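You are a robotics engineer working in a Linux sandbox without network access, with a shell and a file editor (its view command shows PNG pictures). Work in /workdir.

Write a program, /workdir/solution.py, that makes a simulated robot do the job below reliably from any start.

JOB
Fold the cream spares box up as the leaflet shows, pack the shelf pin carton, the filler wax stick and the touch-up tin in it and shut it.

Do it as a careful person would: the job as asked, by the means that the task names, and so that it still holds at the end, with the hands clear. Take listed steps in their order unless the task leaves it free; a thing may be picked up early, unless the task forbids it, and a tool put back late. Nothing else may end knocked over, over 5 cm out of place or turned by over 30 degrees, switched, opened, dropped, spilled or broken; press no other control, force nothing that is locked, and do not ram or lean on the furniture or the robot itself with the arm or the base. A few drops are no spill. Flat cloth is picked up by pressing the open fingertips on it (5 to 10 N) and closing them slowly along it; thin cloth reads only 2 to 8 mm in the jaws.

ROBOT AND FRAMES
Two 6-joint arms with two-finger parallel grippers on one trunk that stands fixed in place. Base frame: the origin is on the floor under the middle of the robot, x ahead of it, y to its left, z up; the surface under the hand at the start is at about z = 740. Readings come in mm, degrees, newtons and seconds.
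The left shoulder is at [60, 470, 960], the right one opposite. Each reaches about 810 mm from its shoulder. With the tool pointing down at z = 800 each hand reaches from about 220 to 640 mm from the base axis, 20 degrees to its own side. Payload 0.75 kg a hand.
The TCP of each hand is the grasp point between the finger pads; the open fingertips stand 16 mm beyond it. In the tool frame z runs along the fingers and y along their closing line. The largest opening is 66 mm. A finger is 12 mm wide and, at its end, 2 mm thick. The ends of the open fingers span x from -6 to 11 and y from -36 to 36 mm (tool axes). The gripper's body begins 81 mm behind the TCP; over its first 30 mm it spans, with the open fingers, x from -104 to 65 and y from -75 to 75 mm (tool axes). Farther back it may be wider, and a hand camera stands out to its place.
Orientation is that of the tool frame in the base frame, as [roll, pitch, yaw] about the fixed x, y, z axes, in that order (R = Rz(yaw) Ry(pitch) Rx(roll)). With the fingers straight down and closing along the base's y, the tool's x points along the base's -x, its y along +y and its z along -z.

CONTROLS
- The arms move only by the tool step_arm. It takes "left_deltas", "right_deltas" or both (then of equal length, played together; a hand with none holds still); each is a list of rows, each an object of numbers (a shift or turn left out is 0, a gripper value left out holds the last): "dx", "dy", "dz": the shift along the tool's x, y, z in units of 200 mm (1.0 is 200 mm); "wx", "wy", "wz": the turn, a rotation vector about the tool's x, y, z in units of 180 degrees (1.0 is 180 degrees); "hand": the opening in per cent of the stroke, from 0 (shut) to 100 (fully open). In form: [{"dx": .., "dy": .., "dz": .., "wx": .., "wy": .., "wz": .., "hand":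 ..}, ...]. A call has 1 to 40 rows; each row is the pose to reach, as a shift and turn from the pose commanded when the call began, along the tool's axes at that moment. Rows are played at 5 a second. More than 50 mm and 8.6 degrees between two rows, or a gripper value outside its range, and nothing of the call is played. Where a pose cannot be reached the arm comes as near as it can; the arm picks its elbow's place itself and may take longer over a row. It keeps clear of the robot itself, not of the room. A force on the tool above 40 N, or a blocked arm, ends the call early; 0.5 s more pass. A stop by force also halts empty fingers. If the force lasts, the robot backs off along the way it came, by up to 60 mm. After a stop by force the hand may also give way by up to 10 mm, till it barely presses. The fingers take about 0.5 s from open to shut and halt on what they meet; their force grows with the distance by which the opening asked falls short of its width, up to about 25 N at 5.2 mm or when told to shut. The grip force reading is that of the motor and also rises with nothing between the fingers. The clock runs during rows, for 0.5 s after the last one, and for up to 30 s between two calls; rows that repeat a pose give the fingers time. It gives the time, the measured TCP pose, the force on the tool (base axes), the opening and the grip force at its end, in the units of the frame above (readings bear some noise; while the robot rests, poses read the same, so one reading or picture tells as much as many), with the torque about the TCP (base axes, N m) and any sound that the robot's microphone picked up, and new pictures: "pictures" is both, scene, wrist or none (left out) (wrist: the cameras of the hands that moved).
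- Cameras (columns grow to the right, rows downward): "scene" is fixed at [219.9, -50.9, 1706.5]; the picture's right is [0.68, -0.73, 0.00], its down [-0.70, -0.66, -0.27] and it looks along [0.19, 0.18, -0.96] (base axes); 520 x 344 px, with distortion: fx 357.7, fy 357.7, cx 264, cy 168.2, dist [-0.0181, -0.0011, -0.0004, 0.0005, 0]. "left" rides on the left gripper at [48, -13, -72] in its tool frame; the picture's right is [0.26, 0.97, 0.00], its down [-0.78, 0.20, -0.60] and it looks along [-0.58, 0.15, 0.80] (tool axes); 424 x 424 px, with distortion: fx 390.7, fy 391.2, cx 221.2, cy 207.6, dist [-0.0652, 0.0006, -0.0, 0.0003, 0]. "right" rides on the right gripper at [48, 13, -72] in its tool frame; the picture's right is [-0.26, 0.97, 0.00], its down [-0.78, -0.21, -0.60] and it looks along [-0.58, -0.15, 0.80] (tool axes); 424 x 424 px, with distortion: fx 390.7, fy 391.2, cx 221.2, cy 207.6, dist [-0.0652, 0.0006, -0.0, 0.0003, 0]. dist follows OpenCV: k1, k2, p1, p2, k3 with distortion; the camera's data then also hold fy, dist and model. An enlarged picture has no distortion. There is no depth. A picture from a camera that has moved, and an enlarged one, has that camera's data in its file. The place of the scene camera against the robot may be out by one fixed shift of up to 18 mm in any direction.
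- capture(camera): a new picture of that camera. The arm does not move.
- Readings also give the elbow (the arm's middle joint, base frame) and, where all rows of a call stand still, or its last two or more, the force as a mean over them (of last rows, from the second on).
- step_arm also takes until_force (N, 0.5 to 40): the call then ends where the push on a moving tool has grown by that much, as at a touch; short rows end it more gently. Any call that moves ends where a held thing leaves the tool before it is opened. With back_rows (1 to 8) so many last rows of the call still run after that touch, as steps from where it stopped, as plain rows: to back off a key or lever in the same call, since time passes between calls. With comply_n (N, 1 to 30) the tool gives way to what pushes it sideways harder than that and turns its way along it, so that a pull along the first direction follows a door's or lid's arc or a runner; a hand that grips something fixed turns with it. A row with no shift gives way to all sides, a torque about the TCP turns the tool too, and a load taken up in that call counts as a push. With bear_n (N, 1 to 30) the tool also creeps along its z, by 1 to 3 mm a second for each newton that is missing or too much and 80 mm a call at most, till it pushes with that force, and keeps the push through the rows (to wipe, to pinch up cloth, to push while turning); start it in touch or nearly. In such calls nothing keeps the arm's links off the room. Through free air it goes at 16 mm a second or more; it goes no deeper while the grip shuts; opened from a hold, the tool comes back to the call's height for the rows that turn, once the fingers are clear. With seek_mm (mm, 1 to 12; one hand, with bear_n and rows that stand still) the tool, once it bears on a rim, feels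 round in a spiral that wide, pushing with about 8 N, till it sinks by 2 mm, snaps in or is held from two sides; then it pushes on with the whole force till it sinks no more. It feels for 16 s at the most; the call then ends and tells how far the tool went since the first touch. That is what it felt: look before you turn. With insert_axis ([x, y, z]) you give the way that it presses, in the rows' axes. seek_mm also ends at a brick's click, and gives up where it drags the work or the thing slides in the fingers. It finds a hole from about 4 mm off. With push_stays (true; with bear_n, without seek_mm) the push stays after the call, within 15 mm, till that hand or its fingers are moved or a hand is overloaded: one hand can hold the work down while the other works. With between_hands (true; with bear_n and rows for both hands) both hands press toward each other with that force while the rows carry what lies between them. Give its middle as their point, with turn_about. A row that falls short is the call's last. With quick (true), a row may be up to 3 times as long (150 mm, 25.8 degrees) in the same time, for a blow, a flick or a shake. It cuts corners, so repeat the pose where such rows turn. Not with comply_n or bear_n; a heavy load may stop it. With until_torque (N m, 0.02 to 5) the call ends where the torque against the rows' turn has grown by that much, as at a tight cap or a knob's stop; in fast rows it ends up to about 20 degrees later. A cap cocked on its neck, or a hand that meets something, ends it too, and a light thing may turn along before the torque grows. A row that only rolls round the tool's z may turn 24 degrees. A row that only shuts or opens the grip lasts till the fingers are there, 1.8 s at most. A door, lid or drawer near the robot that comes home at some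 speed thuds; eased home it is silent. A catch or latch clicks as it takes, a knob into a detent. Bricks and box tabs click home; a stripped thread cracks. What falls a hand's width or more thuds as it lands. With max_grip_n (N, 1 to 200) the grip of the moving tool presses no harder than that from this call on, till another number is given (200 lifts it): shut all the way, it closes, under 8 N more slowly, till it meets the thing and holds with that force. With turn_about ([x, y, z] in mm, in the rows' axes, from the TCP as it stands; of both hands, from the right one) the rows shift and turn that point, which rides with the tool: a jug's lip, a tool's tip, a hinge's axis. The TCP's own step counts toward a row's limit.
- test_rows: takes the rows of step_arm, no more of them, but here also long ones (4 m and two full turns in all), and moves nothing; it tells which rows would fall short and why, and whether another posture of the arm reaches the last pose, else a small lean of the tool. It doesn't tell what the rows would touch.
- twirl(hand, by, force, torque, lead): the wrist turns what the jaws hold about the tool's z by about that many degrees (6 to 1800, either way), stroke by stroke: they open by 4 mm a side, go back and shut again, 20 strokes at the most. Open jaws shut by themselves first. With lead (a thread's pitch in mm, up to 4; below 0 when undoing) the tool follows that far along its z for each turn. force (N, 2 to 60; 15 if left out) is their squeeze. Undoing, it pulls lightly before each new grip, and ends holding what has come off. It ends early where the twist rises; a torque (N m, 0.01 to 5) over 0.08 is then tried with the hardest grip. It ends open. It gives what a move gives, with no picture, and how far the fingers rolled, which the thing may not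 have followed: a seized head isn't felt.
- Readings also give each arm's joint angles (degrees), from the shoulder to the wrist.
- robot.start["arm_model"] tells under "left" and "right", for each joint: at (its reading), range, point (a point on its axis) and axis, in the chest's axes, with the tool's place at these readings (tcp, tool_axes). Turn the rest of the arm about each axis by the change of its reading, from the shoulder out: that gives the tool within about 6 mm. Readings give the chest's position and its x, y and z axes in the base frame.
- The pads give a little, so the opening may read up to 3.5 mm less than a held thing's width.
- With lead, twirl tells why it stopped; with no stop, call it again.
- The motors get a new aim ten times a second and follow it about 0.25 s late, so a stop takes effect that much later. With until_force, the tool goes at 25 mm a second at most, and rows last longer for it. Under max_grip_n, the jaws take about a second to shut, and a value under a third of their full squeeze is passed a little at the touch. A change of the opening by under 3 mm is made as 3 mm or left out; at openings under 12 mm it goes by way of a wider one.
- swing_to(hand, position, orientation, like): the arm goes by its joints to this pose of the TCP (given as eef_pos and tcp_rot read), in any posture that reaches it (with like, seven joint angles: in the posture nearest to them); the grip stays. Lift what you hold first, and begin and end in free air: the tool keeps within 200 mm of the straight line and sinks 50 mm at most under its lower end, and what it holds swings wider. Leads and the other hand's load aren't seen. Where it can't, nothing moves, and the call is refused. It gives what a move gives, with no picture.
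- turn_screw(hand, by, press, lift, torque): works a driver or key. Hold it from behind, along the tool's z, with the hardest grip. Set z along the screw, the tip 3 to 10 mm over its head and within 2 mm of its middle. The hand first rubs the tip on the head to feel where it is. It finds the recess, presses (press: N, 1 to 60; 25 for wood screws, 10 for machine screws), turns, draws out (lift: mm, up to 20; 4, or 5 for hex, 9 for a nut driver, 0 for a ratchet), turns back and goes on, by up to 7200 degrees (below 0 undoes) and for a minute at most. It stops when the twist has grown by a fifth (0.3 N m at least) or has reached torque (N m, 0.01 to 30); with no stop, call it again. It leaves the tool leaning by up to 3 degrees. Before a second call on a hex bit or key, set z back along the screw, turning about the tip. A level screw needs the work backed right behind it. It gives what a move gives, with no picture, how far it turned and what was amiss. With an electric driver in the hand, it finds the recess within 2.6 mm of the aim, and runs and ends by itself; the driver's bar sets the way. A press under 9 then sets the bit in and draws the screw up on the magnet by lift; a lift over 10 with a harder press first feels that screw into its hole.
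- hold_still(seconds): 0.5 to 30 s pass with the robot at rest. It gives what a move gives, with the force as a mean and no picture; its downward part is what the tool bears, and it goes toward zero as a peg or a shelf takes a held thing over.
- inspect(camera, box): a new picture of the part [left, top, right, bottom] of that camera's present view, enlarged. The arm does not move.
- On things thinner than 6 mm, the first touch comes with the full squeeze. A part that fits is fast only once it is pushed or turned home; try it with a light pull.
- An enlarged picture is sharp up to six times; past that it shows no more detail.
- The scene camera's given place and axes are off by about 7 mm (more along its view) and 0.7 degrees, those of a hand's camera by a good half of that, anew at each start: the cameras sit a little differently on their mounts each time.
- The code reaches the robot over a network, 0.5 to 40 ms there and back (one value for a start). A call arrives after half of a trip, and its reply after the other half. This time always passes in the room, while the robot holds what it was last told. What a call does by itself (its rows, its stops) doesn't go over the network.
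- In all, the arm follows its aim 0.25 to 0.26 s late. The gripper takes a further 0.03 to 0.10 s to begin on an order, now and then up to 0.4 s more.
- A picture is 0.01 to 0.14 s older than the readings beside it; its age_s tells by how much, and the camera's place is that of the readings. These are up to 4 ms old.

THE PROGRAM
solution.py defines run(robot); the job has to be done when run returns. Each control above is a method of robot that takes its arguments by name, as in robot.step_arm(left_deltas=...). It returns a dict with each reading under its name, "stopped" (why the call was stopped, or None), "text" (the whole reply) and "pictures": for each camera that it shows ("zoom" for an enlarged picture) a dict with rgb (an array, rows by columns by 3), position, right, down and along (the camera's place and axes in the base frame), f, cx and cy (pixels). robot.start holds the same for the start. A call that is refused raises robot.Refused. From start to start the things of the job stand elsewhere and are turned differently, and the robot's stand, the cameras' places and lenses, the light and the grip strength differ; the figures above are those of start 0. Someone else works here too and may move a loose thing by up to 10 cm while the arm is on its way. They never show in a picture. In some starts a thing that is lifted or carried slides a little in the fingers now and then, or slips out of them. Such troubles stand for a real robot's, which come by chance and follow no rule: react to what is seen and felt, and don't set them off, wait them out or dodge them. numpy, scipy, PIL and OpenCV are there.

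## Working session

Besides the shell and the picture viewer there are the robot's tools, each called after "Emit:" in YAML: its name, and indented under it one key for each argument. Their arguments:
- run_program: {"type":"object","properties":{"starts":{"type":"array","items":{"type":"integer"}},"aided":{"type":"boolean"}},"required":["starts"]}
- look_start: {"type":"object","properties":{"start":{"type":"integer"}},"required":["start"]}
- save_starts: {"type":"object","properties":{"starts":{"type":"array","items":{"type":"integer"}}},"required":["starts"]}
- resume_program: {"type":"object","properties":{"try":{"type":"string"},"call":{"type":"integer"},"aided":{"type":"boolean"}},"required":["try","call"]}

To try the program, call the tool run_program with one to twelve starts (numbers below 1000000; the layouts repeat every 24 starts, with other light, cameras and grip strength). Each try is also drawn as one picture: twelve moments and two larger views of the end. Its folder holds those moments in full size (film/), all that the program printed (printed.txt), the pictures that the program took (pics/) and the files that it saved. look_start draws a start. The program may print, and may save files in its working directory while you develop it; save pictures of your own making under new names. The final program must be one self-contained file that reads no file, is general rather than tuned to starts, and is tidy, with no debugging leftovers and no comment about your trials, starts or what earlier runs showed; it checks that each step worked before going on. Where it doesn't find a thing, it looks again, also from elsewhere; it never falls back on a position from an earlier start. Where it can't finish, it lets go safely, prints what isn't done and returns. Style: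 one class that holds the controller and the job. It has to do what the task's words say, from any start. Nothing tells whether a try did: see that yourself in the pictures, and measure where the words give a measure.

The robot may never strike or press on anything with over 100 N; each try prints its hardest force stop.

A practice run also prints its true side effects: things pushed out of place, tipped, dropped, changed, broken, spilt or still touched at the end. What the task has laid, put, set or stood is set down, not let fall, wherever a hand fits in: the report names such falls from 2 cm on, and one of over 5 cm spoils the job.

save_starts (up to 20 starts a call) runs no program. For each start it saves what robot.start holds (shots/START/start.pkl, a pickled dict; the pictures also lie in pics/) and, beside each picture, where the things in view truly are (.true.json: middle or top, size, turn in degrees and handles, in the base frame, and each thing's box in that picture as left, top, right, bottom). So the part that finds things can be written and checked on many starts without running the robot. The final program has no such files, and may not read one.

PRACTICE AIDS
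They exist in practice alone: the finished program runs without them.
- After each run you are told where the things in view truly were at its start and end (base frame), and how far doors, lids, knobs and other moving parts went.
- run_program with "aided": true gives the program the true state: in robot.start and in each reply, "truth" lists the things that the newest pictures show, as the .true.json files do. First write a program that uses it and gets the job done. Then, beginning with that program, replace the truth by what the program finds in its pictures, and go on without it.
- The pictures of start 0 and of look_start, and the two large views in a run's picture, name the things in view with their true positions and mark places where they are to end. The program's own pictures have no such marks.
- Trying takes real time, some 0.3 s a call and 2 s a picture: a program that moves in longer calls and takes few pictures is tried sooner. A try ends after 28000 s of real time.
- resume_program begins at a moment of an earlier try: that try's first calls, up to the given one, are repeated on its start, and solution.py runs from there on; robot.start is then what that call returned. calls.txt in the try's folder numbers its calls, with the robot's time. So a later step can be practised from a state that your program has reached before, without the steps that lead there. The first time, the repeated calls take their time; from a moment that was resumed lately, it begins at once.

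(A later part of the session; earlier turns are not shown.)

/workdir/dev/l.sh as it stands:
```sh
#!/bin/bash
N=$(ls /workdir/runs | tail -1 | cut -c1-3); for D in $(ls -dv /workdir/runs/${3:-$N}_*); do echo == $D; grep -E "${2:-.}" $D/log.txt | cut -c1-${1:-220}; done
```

Emit:
run_program:
  starts: [18,42,66,90,114,138,162,186]
  aided: true

```text
start 18: the program ran to its end; ended at 51 s after 43 calls; force stops 0; side effects: sp box is still touched; picture: runs/017_start18/film.png
truly, at the start (base frame, mm): cream spares box middle [371.0, -6.0, 741.0], turned -90.0 degrees; shelf pin carton middle [312.0, 276.0, 749.0], turned -107.0 degrees; cream spares box inside top [375.0, -6.0, 743.0], turned -90.0 degrees; filler wax stick middle [486.0, 245.0, 748.0], turned 90.0 degrees; touch-up tin middle [296.0, -285.0, 750.0], turned 113.0 degrees; cream spares box left front ear middle [288.0, 108.0, 741.0], turned to -0.0 degrees (shut 90.0, open 0.0); cream spares box left wall top middle [371.0, 152.0, 741.0], turned to 0.0 degrees (shut 90.0, open 0.0); cream spares box left outer wall middle [371.0, 118.0, 741.0], turned to -0.0 degrees (shut 90.0, open 0.0); cream spares box left inner wall middle [371.0, 185.0, 741.0], turned to 0.0 degrees (shut 90.0, open 0.0); cream spares box left back ear middle [454.0, 107.0, 741.0], turned to 0.0 degrees (shut 90.0, open 0.0); cream spares box front wall middle [286.0, -6.0, 741.0], turned to 0.0 degrees (shut 90.0, open 0.0); cream spares box right front ear middle [287.0, -119.0, 741.0], turned to -0.0 degrees (shut 90.0, open 0.0); cream spares box right outer wall middle [370.0, -130.0, 741.0], turned to -0.0 degrees (shut 90.0, open 0.0); cream spares box back wall middle [455.0, -6.0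, 741.0], turned to -0.0 degrees (shut 90.0, open 0.0); cream spares box right wall top middle [370.0, -164.0, 741.0], turned to 0.0 degrees (shut 90.0, open 0.0); cream spares box left lid wing middle [539.0, 98.0, 741.0], turned to 0.0 degrees (shut 90.0, open 0.0)
truly, at the end (base frame, mm): cream spares box middle [372.0, -5.0, 741.0], turned -91.0 degrees; shelf pin carton middle [312.0, 276.0, 749.0], turned -107.0 degrees; cream spares box inside top [376.0, -5.0, 743.0], turned -91.0 degrees; filler wax stick middle [486.0, 245.0, 748.0], turned 90.0 degrees; touch-up tin middle [296.0, -285.0, 750.0], turned 113.0 degrees; cream spares box right outer wall middle [371.0, -129.0, 742.0], turned to 0.0 degrees (shut 90.0, open 0.0); cream spares box left back ear middle [456.0, 108.0, 742.0], turned to 0.1 degrees (shut 90.0, open 0.0); cream spares box right wall top middle [370.0, -163.0, 742.0], turned to -0.0 degrees (shut 90.0, open 0.0); cream spares box right back ear middle [454.0, -120.0, 742.0], turned to 0.0 degrees (shut 90.0, open 0.0); cream spares box right front ear middle [288.0, -118.0, 742.0], turned to 0.0 degrees (shut 90.0, open 0.0); cream spares box left outer wall middle [373.0, 119.0, 741.0], turned to -0.0 degrees (shut 90.0, open 0.0); cream spares box back wall middle [457.0, -6.0, 742.0], turned to 0.0 degrees (shut 90.0, open 0.0); cream spares box left wall top middle [373.0, 153.0, 741.0], turned to 0.0 degrees (shut 90.0, open 0.0); cream spares box left lid wing middle [541.0, 98.0, 742.0], turned to 0.0 degrees (shut 90.0, open 0.0); cream spares box front wall middle [288.0, -4.0, 742.0], turned to 0.0 degrees (shut 90.0, open 0.0); cream spares box right inner wall middle [370.0, -196.0, 742.0], turned to -0.0 degrees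 (shut 90.0, open 0.0)
truly, parts that move: cream spares box left front ear turns from 90 (shut) to 0 (open) degrees: -0 at the start, -0 to -0 on the way, -0 at the end; cream spares box left wall top turns from 90 (shut) to 0 (open) degrees: 0 at the start, 0 to 0 on the way, 0 at the end; cream spares box left outer wall turns from 90 (shut) to 0 (open) degrees: -0 at the start, -0 to -0 on the way, -0 at the end; cream spares box left inner wall turns from 90 (shut) to 0 (open) degrees: 0 at the start, 0 to 0 on the way, 0 at the end; cream spares box left back ear turns from 90 (shut) to 0 (open) degrees: 0 at the start, 0 to 0.1 on the way, 0.1 at the end; cream spares box front wall turns from 90 (shut) to 0 (open) degrees: 0 at the start, 0 to 0 on the way, 0 at the end; cream spares box right front ear turns from 90 (shut) to 0 (open) degrees: -0 at the start, -0 to -0 on the way, 0 at the end; cream spares box right outer wall turns from 90 (shut) to 0 (open) degrees: -0 at the start, -0 to -0 on the way, 0 at the end

start 42: the program ran to its end; ended at 49 s after 43 calls; force stops 0; side effects: sp box is still touched; picture: runs/017_start42/film.png
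truly, at the start (base frame, mm): cream spares box middle [371.0, -6.0, 741.0], turned -90.0 degrees; shelf pin carton middle [312.0, 276.0, 749.0], turned -107.0 degrees; cream spares box inside top [375.0, -6.0, 743.0], turned -90.0 degrees; filler wax stick middle [486.0, 245.0, 748.0], turned 90.0 degrees; touch-up tin middle [296.0, -285.0, 750.0], turned 113.0 degrees; cream spares box right outer wall middle [370.0, -130.0, 741.0], turned to -0.0 degrees (shut 90.0, open 0.0); cream spares box right front ear middle [287.0, -119.0, 741.0], turned to -0.0 degrees (shut 90.0, open 0.0); cream spares box right wall top middle [370.0, -164.0, 741.0], turned to 0.0 degrees (shut 90.0, open 0.0); cream spares box front wall middle [286.0, -6.0, 741.0], turned to 0.0 degrees (shut 90.0, open 0.0); cream spares box left inner wall middle [371.0, 185.0, 741.0], turned to 0.0 degrees (shut 90.0, open 0.0); cream spares box right back ear middle [453.0, -120.0, 741.0], turned to 0.0 degrees (shut 90.0, open 0.0); cream spares box right inner wall middle [370.0, -197.0, 741.0], turned to 0.0 degrees (shut 90.0, open 0.0); cream spares box left wall top middle [371.0, 152.0, 741.0], turned to 0.0 degrees (shut 90.0, open 0.0); cream spares box back wall middle [455.0, -6.0, 741.0], turned to -0.0 degrees (shut 90.0, open 0.0); cream spares box left outer wall middle [371.0, 118.0, 741.0], turned to -0.0 degrees (shut 90.0, open 0.0); cream spares box left front ear middle [288.0, 108.0, 741.0], turned to -0.0 degrees (shut 90.0, open 0.0)
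truly, at the end (base frame, mm): cream spares box middle [372.0, -5.0, 741.0], turned -91.0 degrees; shelf pin carton middle [312.0, 276.0, 749.0], turned -107.0 degrees; cream spares box inside top [376.0, -5.0, 743.0], turned -91.0 degrees; filler wax stick middle [486.0, 245.0, 748.0], turned 90.0 degrees; touch-up tin middle [296.0, -285.0, 750.0], turned 113.0 degrees; cream spares box right outer wall middle [371.0, -129.0, 742.0], turned to 0.0 degrees (shut 90.0, open 0.0); cream spares box left back ear middle [457.0, 108.0, 742.0], turned to 0.2 degrees (shut 90.0, open 0.0); cream spares box right back ear middle [454.0, -120.0, 742.0], turned to 0.0 degrees (shut 90.0, open 0.0); cream spares box right wall top middle [370.0, -163.0, 742.0], turned to -0.0 degrees (shut 90.0, open 0.0); cream spares box right front ear middle [288.0, -118.0, 742.0], turned to 0.0 degrees (shut 90.0, open 0.0); cream spares box left outer wall middle [374.0, 119.0, 742.0], turned to 0.0 degrees (shut 90.0, open 0.0); cream spares box back wall middle [457.0, -6.0, 742.0], turned to 0.0 degrees (shut 90.0, open 0.0); cream spares box left wall top middle [374.0, 153.0, 742.0], turned to 0.0 degrees (shut 90.0, open 0.0); cream spares box left lid wing middle [541.0, 97.0, 742.0], turned to 0.0 degrees (shut 90.0, open 0.0); cream spares box front wall middle [288.0, -4.0, 742.0], turned to 0.0 degrees (shut 90.0, open 0.0); cream spares box right inner wall middle [370.0, -196.0, 742.0], turned to -0.0 degrees (shut 90.0, open 0.0)
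truly, parts that move: cream spares box right outer wall turns from 90 (shut) to 0 (open) degrees: -0 at the start, -0 to -0 on the way, 0 at the end; cream spares box right front ear turns from 90 (shut) to 0 (open) degrees: -0 at the start, -0 to -0 on the way, 0 at the end; cream spares box right wall top turns from 90 (shut) to 0 (open) degrees: 0 at the start, 0 to 0 on the way, -0 at the end; cream spares box front wall turns from 90 (shut) to 0 (open) degrees: 0 at the start, 0 to 0 on the way, 0 at the end; cream spares box left inner wall turns from 90 (shut) to 0 (open) degrees: 0 at the start, 0 to 0 on the way, 0 at the end; cream spares box right back ear turns from 90 (shut) to 0 (open) degrees: 0 at the start, 0 to 0 on the way, 0 at the end; cream spares box right inner wall turns from 90 (shut) to 0 (open) degrees: 0 at the start, 0 to 0 on the way, -0 at the end; cream spares box left wall top turns from 90 (shut) to 0 (open) degrees: 0 at the start, 0 to 0 on the way, 0 at the end

start 66: the program ran to its end; ended at 50 s after 43 calls; force stops 0; side effects: sp box is still touched; picture: runs/017_start66/film.png
truly, at the start (base frame, mm): cream spares box middle [371.0, -6.0, 741.0], turned -90.0 degrees; shelf pin carton middle [312.0, 276.0, 749.0], turned -107.0 degrees; cream spares box inside top [375.0, -6.0, 743.0], turned -90.0 degrees; filler wax stick middle [486.0, 245.0, 748.0], turned 90.0 degrees; touch-up tin middle [296.0, -285.0, 750.0], turned 113.0 degrees; cream spares box right outer wall middle [370.0, -130.0, 741.0], turned to -0.0 degrees (shut 90.0, open 0.0); cream spares box right front ear middle [287.0, -119.0, 741.0], turned to -0.0 degrees (shut 90.0, open 0.0); cream spares box right wall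 top middle [370.0, -164.0, 741.0], turned to 0.0 degrees (shut 90.0, open 0.0); cream spares box front wall middle [286.0, -6.0, 741.0], turned to 0.0 degrees (shut 90.0, open 0.0); cream spares box right back ear middle [453.0, -120.0, 741.0], turned to 0.0 degrees (shut 90.0, open 0.0); cream spares box right inner wall middle [370.0, -197.0, 741.0], turned to 0.0 degrees (shut 90.0, open 0.0); cream spares box back wall middle [455.0, -6.0, 741.0], turned to -0.0 degrees (shut 90.0, open 0.0); cream spares box left front ear middle [288.0, 108.0, 741.0], turned to -0.0 degrees (shut 90.0, open 0.0); cream spares box left outer wall middle [371.0, 118.0, 741.0], turned to -0.0 degrees (shut 90.0, open 0.0); cream spares box right lid wing middle [538.0, -111.0, 741.0], turned to 0.0 degrees (shut 90.0, open 0.0); cream spares box lid middle [538.0, -7.0, 741.0], turned to -0.0 degrees (shut 90.0, open 0.0)
truly, at the end (base frame, mm): cream spares box middle [372.0, -5.0, 741.0], turned -91.0 degrees; shelf pin carton middle [312.0, 276.0, 749.0], turned -107.0 degrees; cream spares box inside top [376.0, -5.0, 743.0], turned -91.0 degrees; filler wax stick middle [486.0, 245.0, 748.0], turned 90.0 degrees; touch-up tin middle [296.0, -285.0, 750.0], turned 113.0 degrees; cream spares box right outer wall middle [371.0, -129.0, 742.0], turned to 0.0 degrees (shut 90.0, open 0.0); cream spares box left back ear middle [457.0, 108.0, 742.0], turned to 0.6 degrees (shut 90.0, open 0.0); cream spares box right back ear middle [454.0, -119.0, 742.0], turned to 0.0 degrees (shut 90.0, open 0.0); cream spares box right wall top middle [370.0, -163.0, 742.0], turned to -0.0 degrees (shut 90.0, open 0.0); cream spares box right front ear middle [288.0, -117.0, 742.0], turned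 to 0.0 degrees (shut 90.0, open 0.0); cream spares box left outer wall middle [374.0, 119.0, 742.0], turned to 0.0 degrees (shut 90.0, open 0.0); cream spares box back wall middle [457.0, -6.0, 742.0], turned to 0.0 degrees (shut 90.0, open 0.0); cream spares box left wall top middle [374.0, 153.0, 742.0], turned to 0.0 degrees (shut 90.0, open 0.0); cream spares box left lid wing middle [541.0, 98.0, 742.0], turned to 0.0 degrees (shut 90.0, open 0.0); cream spares box front wall middle [288.0, -4.0, 742.0], turned to 0.0 degrees (shut 90.0, open 0.0); cream spares box left inner wall middle [375.0, 186.0, 742.0], turned to -0.0 degrees (shut 90.0, open 0.0)
truly, parts that move: cream spares box right outer wall turns from 90 (shut) to 0 (open) degrees: -0 at the start, -0 to -0 on the way, 0 at the end; cream spares box right front ear turns from 90 (shut) to 0 (open) degrees: -0 at the start, -0 to -0 on the way, 0 at the end; cream spares box right wall top turns from 90 (shut) to 0 (open) degrees: 0 at the start, 0 to 0 on the way, -0 at the end; cream spares box front wall turns from 90 (shut) to 0 (open) degrees: 0 at the start, 0 to 0 on the way, 0 at the end; cream spares box right back ear turns from 90 (shut) to 0 (open) degrees: 0 at the start, 0 to 0 on the way, 0 at the end; cream spares box right inner wall turns from 90 (shut) to 0 (open) degrees: 0 at the start, 0 to 0 on the way, -0 at the end; cream spares box back wall turns from 90 (shut) to 0 (open) degrees: -0 at the start, -0 to -0 on the way, 0 at the end; cream spares box left front ear turns from 90 (shut) to 0 (open) degrees: -0 at the start, -0 to -0 on the way, -0 at the end

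start 90: the program ran to its end; ended at 48 s after 43 calls; force stops 0; side effects: sp box is still touched; picture: runs/017_start90/film.png
truly, at the start (base frame, mm): cream spares box middle [371.0, -6.0, 741.0], turned -90.0 degrees; shelf pin carton middle [312.0, 276.0, 749.0], turned -107.0 degrees; cream spares box inside top [375.0, -6.0, 743.0], turned -90.0 degrees; filler wax stick middle [486.0, 245.0, 748.0], turned 90.0 degrees; touch-up tin middle [296.0, -285.0, 750.0], turned 113.0 degrees; cream spares box left inner wall middle [371.0, 185.0, 741.0], turned to 0.0 degrees (shut 90.0, open 0.0); cream spares box left wall top middle [371.0, 152.0, 741.0], turned to 0.0 degrees (shut 90.0, open 0.0); cream spares box left outer wall middle [371.0, 118.0, 741.0], turned to -0.0 degrees (shut 90.0, open 0.0); cream spares box right outer wall middle [370.0, -130.0, 741.0], turned to -0.0 degrees (shut 90.0, open 0.0); cream spares box right front ear middle [287.0, -119.0, 741.0], turned to -0.0 degrees (shut 90.0, open 0.0); cream spares box left front ear middle [288.0, 108.0, 741.0], turned to -0.0 degrees (shut 90.0, open 0.0); cream spares box right wall top middle [370.0, -164.0, 741.0], turned to 0.0 degrees (shut 90.0, open 0.0); cream spares box left back ear middle [454.0, 107.0, 741.0], turned to 0.0 degrees (shut 90.0, open 0.0); cream spares box right inner wall middle [370.0, -197.0, 741.0], turned to 0.0 degrees (shut 90.0, open 0.0); cream spares box right back ear middle [453.0, -120.0, 741.0], turned to 0.0 degrees (shut 90.0, open 0.0); cream spares box front wall middle [286.0, -6.0, 741.0], turned to 0.0 degrees (shut 90.0, open 0.0)
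truly, at the end (base frame, mm): cream spares box middle [371.0, -5.0, 741.0], turned -90.0 degrees; shelf pin carton middle [312.0, 276.0, 749.0], turned -107.0 degrees; cream spares box inside top [375.0, -5.0, 743.0], turned -90.0 degrees; filler wax stick middle [486.0, 245.0, 748.0], turned 90.0 degrees; touch-up tin middle [296.0, -285.0, 750.0], turned 113.0 degrees; cream spares box right outer wall middle [371.0, -129.0, 742.0], turned to 0.0 degrees (shut 90.0, open 0.0); cream spares box left back ear middle [455.0, 108.0, 742.0], turned to 0.1 degrees (shut 90.0, open 0.0); cream spares box right back ear middle [454.0, -119.0, 742.0], turned to 0.0 degrees (shut 90.0, open 0.0); cream spares box right wall top middle [371.0, -163.0, 742.0], turned to -0.0 degrees (shut 90.0, open 0.0); cream spares box right front ear middle [288.0, -118.0, 742.0], turned to 0.0 degrees (shut 90.0, open 0.0); cream spares box left outer wall middle [372.0, 119.0, 741.0], turned to -0.0 degrees (shut 90.0, open 0.0); cream spares box back wall middle [456.0, -5.0, 742.0], turned to 0.0 degrees (shut 90.0, open 0.0); cream spares box left lid wing middle [540.0, 99.0, 742.0], turned to 0.0 degrees (shut 90.0, open 0.0); cream spares box left wall top middle [372.0, 153.0, 741.0], turned to 0.0 degrees (shut 90.0, open 0.0); cream spares box front wall middle [287.0, -5.0, 742.0], turned to 0.0 degrees (shut 90.0, open 0.0); cream spares box right inner wall middle [371.0, -196.0, 742.0], turned to -0.0 degrees (shut 90.0, open 0.0)
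truly, parts that move: cream spares box left inner wall turns from 90 (shut) to 0 (open) degrees: 0 at the start, 0 to 0 on the way, 0 at the end; cream spares box left wall top turns from 90 (shut) to 0 (open) degrees: 0 at the start, 0 to 0 on the way, 0 at the end; cream spares box left outer wall turns from 90 (shut) to 0 (open) degrees: -0 at the start, -0 to -0 on the way, -0 at the end; cream spares box right outer wall turns from 90 (shut) to 0 (open) degrees: -0 at the start, -0 to -0 on the way, 0 at the end; cream spares box right front ear turns from 90 (shut) to 0 (open) degrees: -0 at the start, -0 to -0 on the way, 0 at the end; cream spares box left front ear turns from 90 (shut) to 0 (open) degrees: -0 at the start, -0 to -0 on the way, -0 at the end; cream spares box right wall top turns from 90 (shut) to 0 (open) degrees: 0 at the start, 0 to 0 on the way, -0 at the end; cream spares box left back ear turns from 90 (shut) to 0 (open) degrees: 0 at the start, 0 to 0.1 on the way, 0.1 at the end

start 114: the program ran to its end; ended at 50 s after 43 calls; force stops 0; side effects: sp box is still touched; picture: runs/017_start114/film.png
truly, at the start (base frame, mm): cream spares box middle [371.0, -6.0, 741.0], turned -90.0 degrees; shelf pin carton middle [312.0, 276.0, 749.0], turned -107.0 degrees; cream spares box inside top [375.0, -6.0, 743.0], turned -90.0 degrees; filler wax stick middle [486.0, 245.0, 748.0], turned 90.0 degrees; touch-up tin middle [296.0, -285.0, 750.0], turned 113.0 degrees; cream spares box left wall top middle [371.0, 152.0, 741.0], turned to 0.0 degrees (shut 90.0, open 0.0); cream spares box left inner wall middle [371.0, 185.0, 741.0], turned to 0.0 degrees (shut 90.0, open 0.0); cream spares box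 left outer wall middle [371.0, 118.0, 741.0], turned to -0.0 degrees (shut 90.0, open 0.0); cream spares box left back ear middle [454.0, 107.0, 741.0], turned to 0.0 degrees (shut 90.0, open 0.0); cream spares box left front ear middle [288.0, 108.0, 741.0], turned to -0.0 degrees (shut 90.0, open 0.0); cream spares box left lid wing middle [539.0, 98.0, 741.0], turned to 0.0 degrees (shut 90.0, open 0.0); cream spares box right front ear middle [287.0, -119.0, 741.0], turned to -0.0 degrees (shut 90.0, open 0.0); cream spares box back wall middle [455.0, -6.0, 741.0], turned to -0.0 degrees (shut 90.0, open 0.0); cream spares box front wall middle [286.0, -6.0, 741.0], turned to 0.0 degrees (shut 90.0, open 0.0); cream spares box right outer wall middle [370.0, -130.0, 741.0], turned to -0.0 degrees (shut 90.0, open 0.0); cream spares box right wall top middle [370.0, -164.0, 741.0], turned to 0.0 degrees (shut 90.0, open 0.0)
truly, at the end (base frame, mm): cream spares box middle [372.0, -5.0, 741.0], turned -91.0 degrees; shelf pin carton middle [312.0, 276.0, 749.0], turned -107.0 degrees; cream spares box inside top [376.0, -5.0, 743.0], turned -91.0 degrees; filler wax stick middle [486.0, 245.0, 748.0], turned 90.0 degrees; touch-up tin middle [296.0, -285.0, 750.0], turned 113.0 degrees; cream spares box right outer wall middle [371.0, -129.0, 742.0], turned to 0.0 degrees (shut 90.0, open 0.0); cream spares box left back ear middle [457.0, 108.0, 742.0], turned to 0.1 degrees (shut 90.0, open 0.0); cream spares box right wall top middle [370.0, -163.0, 742.0], turned to -0.0 degrees (shut 90.0, open 0.0); cream spares box right back ear middle [454.0, -120.0, 742.0], turned to 0.0 degrees (shut 90.0, open 0.0); cream spares box right front ear middle [288.0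, -118.0, 742.0], turned to 0.0 degrees (shut 90.0, open 0.0); cream spares box left outer wall middle [374.0, 119.0, 741.0], turned to -0.0 degrees (shut 90.0, open 0.0); cream spares box back wall middle [457.0, -6.0, 742.0], turned to 0.0 degrees (shut 90.0, open 0.0); cream spares box left wall top middle [374.0, 153.0, 741.0], turned to 0.0 degrees (shut 90.0, open 0.0); cream spares box left lid wing middle [541.0, 97.0, 742.0], turned to 0.0 degrees (shut 90.0, open 0.0); cream spares box front wall middle [288.0, -4.0, 742.0], turned to 0.0 degrees (shut 90.0, open 0.0); cream spares box right inner wall middle [370.0, -196.0, 742.0], turned to -0.0 degrees (shut 90.0, open 0.0)
truly, parts that move: cream spares box left wall top turns from 90 (shut) to 0 (open) degrees: 0 at the start, 0 to 0 on the way, 0 at the end; cream spares box left inner wall turns from 90 (shut) to 0 (open) degrees: 0 at the start, 0 to 0 on the way, 0 at the end; cream spares box left outer wall turns from 90 (shut) to 0 (open) degrees: -0 at the start, -0 to -0 on the way, -0 at the end; cream spares box left back ear turns from 90 (shut) to 0 (open) degrees: 0 at the start, 0 to 0.1 on the way, 0.1 at the end; cream spares box left front ear turns from 90 (shut) to 0 (open) degrees: -0 at the start, -0 to -0 on the way, -0 at the end; cream spares box left lid wing turns from 90 (shut) to 0 (open) degrees: 0 at the start, 0 to 0 on the way, 0 at the end; cream spares box right front ear turns from 90 (shut) to 0 (open) degrees: -0 at the start, -0 to -0 on the way, 0 at the end; cream spares box back wall turns from 90 (shut) to 0 (open) degrees: -0 at the start, -0 to -0 on the way, 0 at the end

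start 138: the program ran to its end; ended at 45 s after 37 calls; force stops 0; side effects: sp box is still touched; picture: runs/017_start138/film.png
truly, at the start (base frame, mm): cream spares box middle [371.0, -6.0, 741.0], turned -90.0 degrees; shelf pin carton middle [312.0, 277.0, 749.0], turned -107.0 degrees; cream spares box inside top [375.0, -6.0, 743.0], turned -90.0 degrees; filler wax stick middle [486.0, 245.0, 748.0], turned 90.0 degrees; touch-up tin middle [296.0, -285.0, 750.0], turned 113.0 degrees; cream spares box right outer wall middle [370.0, -130.0, 741.0], turned to -0.0 degrees (shut 90.0, open 0.0); cream spares box left inner wall middle [371.0, 185.0, 741.0], turned to 0.0 degrees (shut 90.0, open 0.0); cream spares box left wall top middle [371.0, 152.0, 741.0], turned to 0.0 degrees (shut 90.0, open 0.0); cream spares box right front ear middle [287.0, -119.0, 741.0], turned to -0.0 degrees (shut 90.0, open 0.0); cream spares box left outer wall middle [371.0, 118.0, 741.0], turned to -0.0 degrees (shut 90.0, open 0.0); cream spares box right wall top middle [370.0, -164.0, 741.0], turned to 0.0 degrees (shut 90.0, open 0.0); cream spares box front wall middle [286.0, -6.0, 741.0], turned to 0.0 degrees (shut 90.0, open 0.0); cream spares box right back ear middle [453.0, -120.0, 741.0], turned to 0.0 degrees (shut 90.0, open 0.0); cream spares box right inner wall middle [370.0, -197.0, 741.0], turned to 0.0 degrees (shut 90.0, open 0.0); cream spares box left front ear middle [288.0, 108.0, 741.0], turned to -0.0 degrees (shut 90.0, open 0.0); cream spares box left back ear middle [454.0, 108.0, 741.0], turned to 0.0 degrees (shut 90.0, open 0.0)
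truly, at the end (base frame, mm): cream spares box middle [371.0, -5.0, 741.0], turned -90.0 degrees; shelf pin carton middle [312.0, 277.0, 749.0], turned -107.0 degrees; cream spares box inside top [375.0, -5.0, 743.0], turned -90.0 degrees; filler wax stick middle [486.0, 245.0, 748.0], turned 90.0 degrees; touch-up tin middle [296.0, -285.0, 750.0], turned 113.0 degrees; cream spares box right outer wall middle [371.0, -129.0, 742.0], turned to 0.0 degrees (shut 90.0, open 0.0); cream spares box right back ear middle [454.0, -119.0, 742.0], turned to 0.0 degrees (shut 90.0, open 0.0); cream spares box left front ear middle [288.0, 108.0, 742.0], turned to 0.0 degrees (shut 90.0, open 0.0); cream spares box front wall middle [287.0, -5.0, 742.0], turned to 0.0 degrees (shut 90.0, open 0.0); cream spares box right wall top middle [371.0, -163.0, 742.0], turned to -0.0 degrees (shut 90.0, open 0.0); cream spares box back wall middle [456.0, -6.0, 741.0], turned to 0.0 degrees (shut 90.0, open 0.0); cream spares box right inner wall middle [370.0, -197.0, 742.0], turned to -0.0 degrees (shut 90.0, open 0.0); cream spares box right front ear middle [288.0, -119.0, 742.0], turned to 0.0 degrees (shut 90.0, open 0.0); cream spares box right lid wing middle [538.0, -110.0, 742.0], turned to 0.0 degrees (shut 90.0, open 0.0); cream spares box left outer wall middle [371.0, 119.0, 742.0], turned to 0.0 degrees (shut 90.0, open 0.0); cream spares box lid middle [538.0, -6.0, 741.0], turned to 0.0 degrees (shut 90.0, open 0.0)
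truly, parts that move: cream spares box right outer wall turns from 90 (shut) to 0 (open) degrees: -0 at the start, -0 to -0 on the way, 0 at the end; cream spares box left inner wall turns from 90 (shut) to 0 (open) degrees: 0 at the start, 0 to 0 on the way, 0 at the end; cream spares box left wall top turns from 90 (shut) to 0 (open) degrees: 0 at the start, 0 to 0 on the way, 0 at the end; cream spares box right front ear turns from 90 (shut) to 0 (open) degrees: -0 at the start, -0 to -0 on the way, 0 at the end; cream spares box left outer wall turns from 90 (shut) to 0 (open) degrees: -0 at the start, -0 to -0 on the way, 0 at the end; cream spares box right wall top turns from 90 (shut) to 0 (open) degrees: 0 at the start, 0 to 0 on the way, -0 at the end; cream spares box front wall turns from 90 (shut) to 0 (open) degrees: 0 at the start, 0 to 0 on the way, 0 at the end; cream spares box right back ear turns from 90 (shut) to 0 (open) degrees: 0 at the start, 0 to 0 on the way, 0 at the end

start 162: the program ran to its end; ended at 43 s after 37 calls; force stops 0; side effects: sp box is still touched; picture: runs/017_start162/film.png
truly, at the start (base frame, mm): cream spares box middle [371.0, -6.0, 741.0], turned -90.0 degrees; shelf pin carton middle [312.0, 276.0, 749.0], turned -107.0 degrees; cream spares box inside top [375.0, -6.0, 743.0], turned -90.0 degrees; filler wax stick middle [486.0, 245.0, 748.0], turned 90.0 degrees; touch-up tin middle [296.0, -285.0, 750.0], turned 113.0 degrees; cream spares box right wall top middle [370.0, -164.0, 741.0], turned to 0.0 degrees (shut 90.0, open 0.0); cream spares box right outer wall middle [370.0, -130.0, 741.0], turned to -0.0 degrees (shut 90.0, open 0.0); cream spares box right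 inner wall middle [370.0, -197.0, 741.0], turned to 0.0 degrees (shut 90.0, open 0.0); cream spares box right back ear middle [453.0, -120.0, 741.0], turned to 0.0 degrees (shut 90.0, open 0.0); cream spares box right front ear middle [287.0, -119.0, 741.0], turned to -0.0 degrees (shut 90.0, open 0.0); cream spares box right lid wing middle [538.0, -111.0, 741.0], turned to 0.0 degrees (shut 90.0, open 0.0); cream spares box back wall middle [455.0, -6.0, 741.0], turned to -0.0 degrees (shut 90.0, open 0.0); cream spares box front wall middle [286.0, -6.0, 741.0], turned to 0.0 degrees (shut 90.0, open 0.0); cream spares box left inner wall middle [371.0, 185.0, 741.0], turned to 0.0 degrees (shut 90.0, open 0.0); cream spares box left wall top middle [371.0, 152.0, 741.0], turned to 0.0 degrees (shut 90.0, open 0.0); cream spares box lid middle [538.0, -7.0, 741.0], turned to -0.0 degrees (shut 90.0, open 0.0)
truly, at the end (base frame, mm): cream spares box middle [371.0, -5.0, 741.0], turned -90.0 degrees; shelf pin carton middle [312.0, 276.0, 749.0], turned -107.0 degrees; cream spares box inside top [375.0, -5.0, 743.0], turned -90.0 degrees; filler wax stick middle [486.0, 245.0, 748.0], turned 90.0 degrees; touch-up tin middle [296.0, -285.0, 750.0], turned 113.0 degrees; cream spares box right outer wall middle [371.0, -129.0, 742.0], turned to 0.0 degrees (shut 90.0, open 0.0); cream spares box right back ear middle [454.0, -119.0, 742.0], turned to 0.0 degrees (shut 90.0, open 0.0); cream spares box left front ear middle [288.0, 108.0, 742.0], turned to 0.0 degrees (shut 90.0, open 0.0); cream spares box front wall middle [287.0, -5.0, 742.0], turned to 0.0 degrees (shut 90.0, open 0.0); cream spares box right wall top middle [371.0, -163.0, 742.0], turned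 to -0.0 degrees (shut 90.0, open 0.0); cream spares box back wall middle [456.0, -6.0, 741.0], turned to 0.0 degrees (shut 90.0, open 0.0); cream spares box right inner wall middle [371.0, -197.0, 742.0], turned to -0.0 degrees (shut 90.0, open 0.0); cream spares box right front ear middle [288.0, -119.0, 742.0], turned to 0.0 degrees (shut 90.0, open 0.0); cream spares box right lid wing middle [539.0, -110.0, 742.0], turned to 0.0 degrees (shut 90.0, open 0.0); cream spares box left outer wall middle [371.0, 119.0, 742.0], turned to 0.0 degrees (shut 90.0, open 0.0); cream spares box lid middle [538.0, -6.0, 741.0], turned to 0.0 degrees (shut 90.0, open 0.0)
truly, parts that move: cream spares box right wall top turns from 90 (shut) to 0 (open) degrees: 0 at the start, 0 to 0 on the way, -0 at the end; cream spares box right outer wall turns from 90 (shut) to 0 (open) degrees: -0 at the start, -0 to -0 on the way, 0 at the end; cream spares box right inner wall turns from 90 (shut) to 0 (open) degrees: 0 at the start, 0 to 0 on the way, -0 at the end; cream spares box right back ear turns from 90 (shut) to 0 (open) degrees: 0 at the start, 0 to 0 on the way, 0 at the end; cream spares box right front ear turns from 90 (shut) to 0 (open) degrees: -0 at the start, -0 to -0 on the way, 0 at the end; cream spares box right lid wing turns from 90 (shut) to 0 (open) degrees: 0 at the start, 0 to 0 on the way, 0 at the end; cream spares box back wall turns from 90 (shut) to 0 (open) degrees: -0 at the start, -0 to -0 on the way, 0 at the end; cream spares box front wall turns from 90 (shut) to 0 (open) degrees: 0 at the start, 0 to 0 on the way, 0 at the end

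start 186: the program ran to its end; ended at 43 s after 37 calls; force stops 0; side effects: sp box is still touched; picture: runs/017_start186/film.png
truly, at the start (base frame, mm): cream spares box middle [371.0, -6.0, 741.0], turned -90.0 degrees; shelf pin carton middle [312.0, 276.0, 749.0], turned -107.0 degrees; cream spares box inside top [375.0, -6.0, 743.0], turned -90.0 degrees; filler wax stick middle [486.0, 245.0, 748.0], turned 90.0 degrees; touch-up tin middle [296.0, -285.0, 750.0], turned 113.0 degrees; cream spares box left inner wall middle [371.0, 185.0, 741.0], turned to 0.0 degrees (shut 90.0, open 0.0); cream spares box left wall top middle [371.0, 152.0, 741.0], turned to 0.0 degrees (shut 90.0, open 0.0); cream spares box right front ear middle [287.0, -119.0, 741.0], turned to -0.0 degrees (shut 90.0, open 0.0); cream spares box left outer wall middle [371.0, 118.0, 741.0], turned to -0.0 degrees (shut 90.0, open 0.0); cream spares box front wall middle [286.0, -6.0, 741.0], turned to 0.0 degrees (shut 90.0, open 0.0); cream spares box right outer wall middle [370.0, -130.0, 741.0], turned to -0.0 degrees (shut 90.0, open 0.0); cream spares box right wall top middle [370.0, -164.0, 741.0], turned to 0.0 degrees (shut 90.0, open 0.0); cream spares box left back ear middle [454.0, 107.0, 741.0], turned to 0.0 degrees (shut 90.0, open 0.0); cream spares box right inner wall middle [370.0, -197.0, 741.0], turned to 0.0 degrees (shut 90.0, open 0.0); cream spares box left front ear middle [288.0, 108.0, 741.0], turned to -0.0 degrees (shut 90.0, open 0.0); cream spares box right back ear middle [453.0, -120.0, 741.0], turned to 0.0 degrees (shut 90.0, open 0.0)
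truly, at the end (base frame, mm): cream spares box middle [372.0, -5.0, 741.0], turned -90.0 degrees; shelf pin carton middle [312.0, 276.0, 749.0], turned -107.0 degrees; cream spares box inside top [376.0, -5.0, 743.0], turned -90.0 degrees; filler wax stick middle [486.0, 245.0, 748.0], turned 90.0 degrees; touch-up tin middle [296.0, -285.0, 750.0], turned 113.0 degrees; cream spares box right outer wall middle [371.0, -129.0, 742.0], turned to 0.0 degrees (shut 90.0, open 0.0); cream spares box right back ear middle [455.0, -118.0, 742.0], turned to 0.0 degrees (shut 90.0, open 0.0); cream spares box left front ear middle [289.0, 109.0, 742.0], turned to 0.0 degrees (shut 90.0, open 0.0); cream spares box right wall top middle [371.0, -163.0, 742.0], turned to -0.0 degrees (shut 90.0, open 0.0); cream spares box front wall middle [287.0, -4.0, 742.0], turned to 0.0 degrees (shut 90.0, open 0.0); cream spares box back wall middle [456.0, -5.0, 741.0], turned to 0.0 degrees (shut 90.0, open 0.0); cream spares box right inner wall middle [371.0, -196.0, 742.0], turned to -0.0 degrees (shut 90.0, open 0.0); cream spares box right front ear middle [288.0, -118.0, 742.0], turned to 0.0 degrees (shut 90.0, open 0.0); cream spares box right lid wing middle [539.0, -109.0, 742.0], turned to 0.0 degrees (shut 90.0, open 0.0); cream spares box left outer wall middle [372.0, 119.0, 742.0], turned to -0.0 degrees (shut 90.0, open 0.0); cream spares box lid middle [539.0, -5.0, 741.0], turned to -0.0 degrees (shut 90.0, open 0.0)
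truly, parts that move: cream spares box left inner wall turns from 90 (shut) to 0 (open) degrees: 0 at the start, 0 to 0 on the way, 0 at the end; cream spares box left wall top turns from 90 (shut) to 0 (open) degrees: 0 at the start, 0 to 0 on the way, 0 at the end; cream spares box right front ear turns from 90 (shut) to 0 (open) degrees: -0 at the start, -0 to -0 on the way, 0 at the end; cream spares box left outer wall turns from 90 (shut) to 0 (open) degrees: -0 at the start, -0 to -0 on the way, -0 at the end; cream spares box front wall turns from 90 (shut) to 0 (open) degrees: 0 at the start, 0 to 0 on the way, 0 at the end; cream spares box right outer wall turns from 90 (shut) to 0 (open) degrees: -0 at the start, -0 to -0 on the way, 0 at the end; cream spares box right wall top turns from 90 (shut) to 0 (open) degrees: 0 at the start, 0 to 0 on the way, -0 at the end; cream spares box left back ear turns from 90 (shut) to 0 (open) degrees: 0 at the start, 0 to 0 on the way, 0 at the end
```

```bash
cd /workdir && dev/l.sh 200 'at |rele|held|FAIL|Error|real|text|STOP|REF|cal '
```

```text
== /workdir/runs/017_start18
[29 33s] cal 35.95 [ 0.2 -0.1 -0.2  1.4 -3.7 -1.2 -1.7 -1.8  8.1  0.2  0.2 -0.3 -0.5 -0.1 -0.1 -1.  -0.4 -3.1 -6.9 -2.6  0.2  0.3 -0.   0.4 15.3 11.1 -1.   0.4] [np.int64(40), np.int64(38)]
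[29 33s] cal 35.61 [ 0.2 -0.1 -0.2  1.4 -3.7 -1.2 -1.7 -1.8  8.2  0.2  0.2 -0.3 -0.5 -0.1 -0.1 -1.  -0.4 -3.1 -6.9 -2.6  0.1  0.3 -0.   0.4 15.3 11.1 -1.   0.4] [np.int64(40), np.int64(38)]
[31 35s] CHECKPOINT cal 31
[42 50s] at 45 0.1
[43 51s] released 0.1
    s.move(h,E(top,-10),push=0*X); s.log('released',s.a(name)); assert s.a(name)>10
AssertionError
[43 51s] real time 61.17
== /workdir/runs/017_start42
[29 32s] cal 45.73 [ 0.2 -0.1 -0.2  1.4 -3.7 -1.3 -3.8 -0.8  1.1  0.  -0.1 -0.6 -0.5 -0.1 -0.1 -1.  -0.3 -3.5  1.  -1.8 -8.   0.2  0.4 -0.  -4.6  3.  -1.   0.4] [np.int64(40), np.int64(42)]
[29 32s] cal 45.51 [ 0.2 -0.1 -0.2  1.4 -3.7 -1.2 -3.8 -0.8  1.1  0.  -0.1 -0.6 -0.5 -0.1 -0.1 -1.  -0.3 -3.5  0.9 -1.8 -8.   0.2  0.4 -0.  -4.6  3.  -1.   0.4] [np.int64(40), np.int64(42)]
[31 34s] CHECKPOINT cal 31
[42 48s] at 45 0.2
[43 49s] released 0.2
    s.move(h,E(top,-10),push=0*X); s.log('released',s.a(name)); assert s.a(name)>10
AssertionError
[43 49s] real time 58.23
== /workdir/runs/017_start66
[29 32s] cal 34.82 [ 0.2 -0.1 -0.1  1.4 -3.8 -1.3  0.4 -1.7  1.  -0.1  0.1 -0.6 -0.5 -0.2  0.  -1.  -0.4 -3.3 -0.8 -3.8  5.  -0.1  0.2  0.  -8.6 23.1 -1.   0.4] [np.int64(42), np.int64(40)]
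[29 32s] cal 34.83 [ 0.2 -0.1 -0.1  1.4 -3.8 -1.2  0.4 -1.7  1.  -0.1  0.1 -0.6 -0.5 -0.2  0.  -1.  -0.4 -3.3 -0.8 -3.8  5.  -0.1  0.2 -0.  -8.7 23.1 -1.   0.4] [np.int64(42), np.int64(40)]
[31 35s] CHECKPOINT cal 31
[42 49s] at 45 0.6
[43 50s] released 0.6
    s.move(h,E(top,-10),push=0*X); s.log('released',s.a(name)); assert s.a(name)>10
AssertionError
[43 50s] real time 59.41
== /workdir/runs/017_start90
[29 31s] cal 41.93 [ 0.2 -0.  -0.2  1.3 -3.7 -1.1  4.9  3.4 -1.1 -0.2  0.2 -0.4 -0.5 -0.1 -0.1 -1.  -0.3 -3.3 -2.8 -3.2 -0.6 -0.4  0.  -0.2 11.4 15.3 -1.   0.3] [np.int64(42), np.int64(41)]
[29 31s] cal 41.9 [ 0.2 -0.  -0.2  1.4 -3.7 -1.1  4.9  3.4 -1.1 -0.2  0.2 -0.4 -0.5 -0.1 -0.1 -1.  -0.3 -3.3 -2.8 -3.2 -0.6 -0.4  0.  -0.2 11.4 15.3 -1.   0.3] [np.int64(42), np.int64(41)]
[31 34s] CHECKPOINT cal 31
[42 48s] at 45 0.1
[43 48s] released 0.1
    s.move(h,E(top,-10),push=0*X); s.log('released',s.a(name)); assert s.a(name)>10
AssertionError
[43 48s] real time 57.23
== /workdir/runs/017_start114
[29 32s] cal 31.97 [ 0.2 -0.  -0.2  1.4 -3.7 -1.2  1.6  1.2 -2.7  0.1 -0.2 -0.7 -0.5 -0.1 -0.1 -1.  -0.3 -3.3 -0.3 -1.5  2.8  0.4 -0.2  0.2 11.5  3.4 -1.   0.5] [np.int64(42), np.int64(41)]
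[29 32s] cal 31.73 [ 0.2 -0.  -0.2  1.4 -3.7 -1.2  1.6  1.2 -2.6  0.1 -0.2 -0.7 -0.5 -0.1 -0.1 -1.  -0.3 -3.3 -0.4 -1.5  2.8  0.4 -0.2  0.1 11.5  3.4 -1.   0.5] [np.int64(42), np.int64(41)]
[31 35s] CHECKPOINT cal 31
[42 49s] at 45 0.1
[43 50s] released 0.1
    s.move(h,E(top,-10),push=0*X); s.log('released',s.a(name)); assert s.a(name)>10
AssertionError
[43 50s] real time 61.55
== /workdir/runs/017_start138
[29 32s] cal 35.77 [  0.2  -0.1  -0.2   1.4  -3.7  -1.3  -8.6   0.4   9.    0.   -0.1  -0.2  -0.5  -0.1  -0.1  -1.   -0.3  -3.3   0.1   1.9 -12.1   0.    0.5   0.5   7.2  11.2  -1.    0.3] [np.int64(3
[29 32s] cal 35.61 [  0.2  -0.1  -0.2   1.4  -3.7  -1.2  -8.6   0.4   9.    0.   -0.1  -0.2  -0.5  -0.1  -0.1  -1.   -0.3  -3.3   0.1   1.9 -12.1   0.    0.5   0.5   7.2  11.2  -1.    0.4] [np.int64(3
[31 35s] CHECKPOINT cal 31
[37 44s]   text: ["left hand out of reach, approached as far as the arm can: row 2 (row 2: the arm would meet the robot's body; short by 5.0 mm and 1.0 degrees)"]
[37 44s] FAILED stopped ['main:55', 'go:44', 'lift:12', 'pry:72', 'move:52', 'play:34', 'play:37']
[37 44s] real time 48.59
== /workdir/runs/017_start162
[29 32s] cal 35.4 [ 0.2 -0.1 -0.2  1.4 -3.7 -1.3 -4.9 -0.3 -6.   0.1  0.4 -0.2 -0.5 -0.1 -0.1 -1.  -0.3 -3.3  0.9  0.6 -2.4  0.2  0.2  0.4  7.4 11.3 -1.   0.7] [np.int64(42), np.int64(42)]
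[29 32s] cal 35.01 [ 0.2 -0.1 -0.2  1.4 -3.7 -1.3 -4.9 -0.3 -6.   0.1  0.4 -0.2 -0.5 -0.2 -0.1 -1.  -0.3 -3.3  0.9  0.6 -2.4  0.2  0.2  0.4  7.4 11.3 -1.   0.7] [np.int64(41), np.int64(42)]
[31 34s] CHECKPOINT cal 31
[37 43s]   text: ["left hand out of reach, approached as far as the arm can: row 2 (row 2: the arm would meet the robot's body; short by 5.0 mm and 1.0 degrees)"]
[37 43s] FAILED stopped ['main:55', 'go:44', 'lift:12', 'pry:72', 'move:52', 'play:34', 'play:37']
[37 43s] real time 48.23
== /workdir/runs/017_start186
[29 31s] cal 39.06 [ 0.2 -0.1 -0.2  1.4 -3.8 -1.2  0.6  2.4  0.5  0.3  0.2 -0.  -0.5 -0.1 -0.1 -1.  -0.3 -3.3  1.3 -2.   6.5  0.1 -0.   0.  -0.8  3.2 -1.   0.3] [np.int64(42), np.int64(41)]
[29 31s] cal 39.18 [ 0.2 -0.1 -0.2  1.4 -3.8 -1.2  0.6  2.4  0.5  0.3  0.2 -0.  -0.5 -0.1 -0.1 -1.  -0.3 -3.3  1.3 -2.   6.5  0.1 -0.   0.  -0.8  3.2 -1.   0.2] [np.int64(42), np.int64(41)]
[31 34s] CHECKPOINT cal 31
[37 43s]   text: ["left hand out of reach, approached as far as the arm can: row 2 (row 2: the arm would meet the robot's body; short by 16.0 mm and 1.0 degrees)"]
[37 43s] FAILED stopped ['main:55', 'go:44', 'lift:12', 'pry:72', 'move:52', 'play:34', 'play:37']
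[37 43s] real time 46.87
```

```bash
cd /workdir && for s in 18 90 138; do tail -12 runs/017_start$s/log.txt | cut -c1-200; done; ls runs/017_start138/film
```

```text
  File "/workdir/dev/harness.py", line 55, in main
    try: f()
         ~^^
  File "solution.py", line 44, in go
    s.lift(h,name,sp,R)
    ~~~~~~^^^^^^^^^^^^^
  File "solution.py", line 16, in lift
    s.move(h,E(top,-10),push=0*X); s.log('released',s.a(name)); assert s.a(name)>10
                                                                       ^^^^^^^^^^^^
AssertionError

[43 51s] real time 61.17
  File "/workdir/dev/harness.py", line 55, in main
    try: f()
         ~^^
  File "solution.py", line 44, in go
    s.lift(h,name,sp,R)
    ~~~~~~^^^^^^^^^^^^^
  File "solution.py", line 16, in lift
    s.move(h,E(top,-10),push=0*X); s.log('released',s.a(name)); assert s.a(name)>10
                                                                       ^^^^^^^^^^^^
AssertionError

[43 48s] real time 57.23
[29 32s] right [ 59.3  14.8 118.2   9.1  24.7  43.5] 251 0.99
[29 32s] right [ 55.6  37.3  50.6   0.3 111.5   0.5] 292 1.0
[29 32s] right [ 64.2  16.4 119.8 -46.3  37.5  27.5] 274 1.0
[29 32s] right [ 24.1  41.2  60.9  18.5 100.4 -68.6] 322 1.0
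[29 32s] right [ 37.   41.1  60.8   0.6  79.2 -97.8] 253 0.99
[29 32s] cal 35.77 [  0.2  -0.1  -0.2   1.4  -3.7  -1.3  -8.6   0.4   9.    0.   -0.1  -0.2  -0.5  -0.1  -0.1  -1.   -0.3  -3.3   0.1   1.9 -12.1   0.    0.5   0.5   7.2  11.2  -1.    0.3] [np.int64(3
[29 32s] cal 35.61 [  0.2  -0.1  -0.2   1.4  -3.7  -1.2  -8.6   0.4   9.    0.   -0.1  -0.2  -0.5  -0.1  -0.1  -1.   -0.3  -3.3   0.1   1.9 -12.1   0.    0.5   0.5   7.2  11.2  -1.    0.4] [np.int64(3
[30 32s] TRUTH   | box err [-0.  0.] 0.0 tilt 0 z 741.0
[31 35s] CHECKPOINT cal 31
[37 44s]   text: ["left hand out of reach, approached as far as the arm can: row 2 (row 2: the arm would meet the robot's body; short by 5.0 mm and 1.0 degrees)"]
[37 44s] FAILED stopped ['main:55', 'go:44', 'lift:12', 'pry:72', 'move:52', 'play:34', 'play:37']
[37 44s] real time 48.59
00_0s.png
01_3s.png
02_10s.png
03_10s.png
04_16s.png
05_22s.png
06_29s.png
07_34s.png
08_40s.png
09_40s.png
10_45s.png
11_45s.png
```

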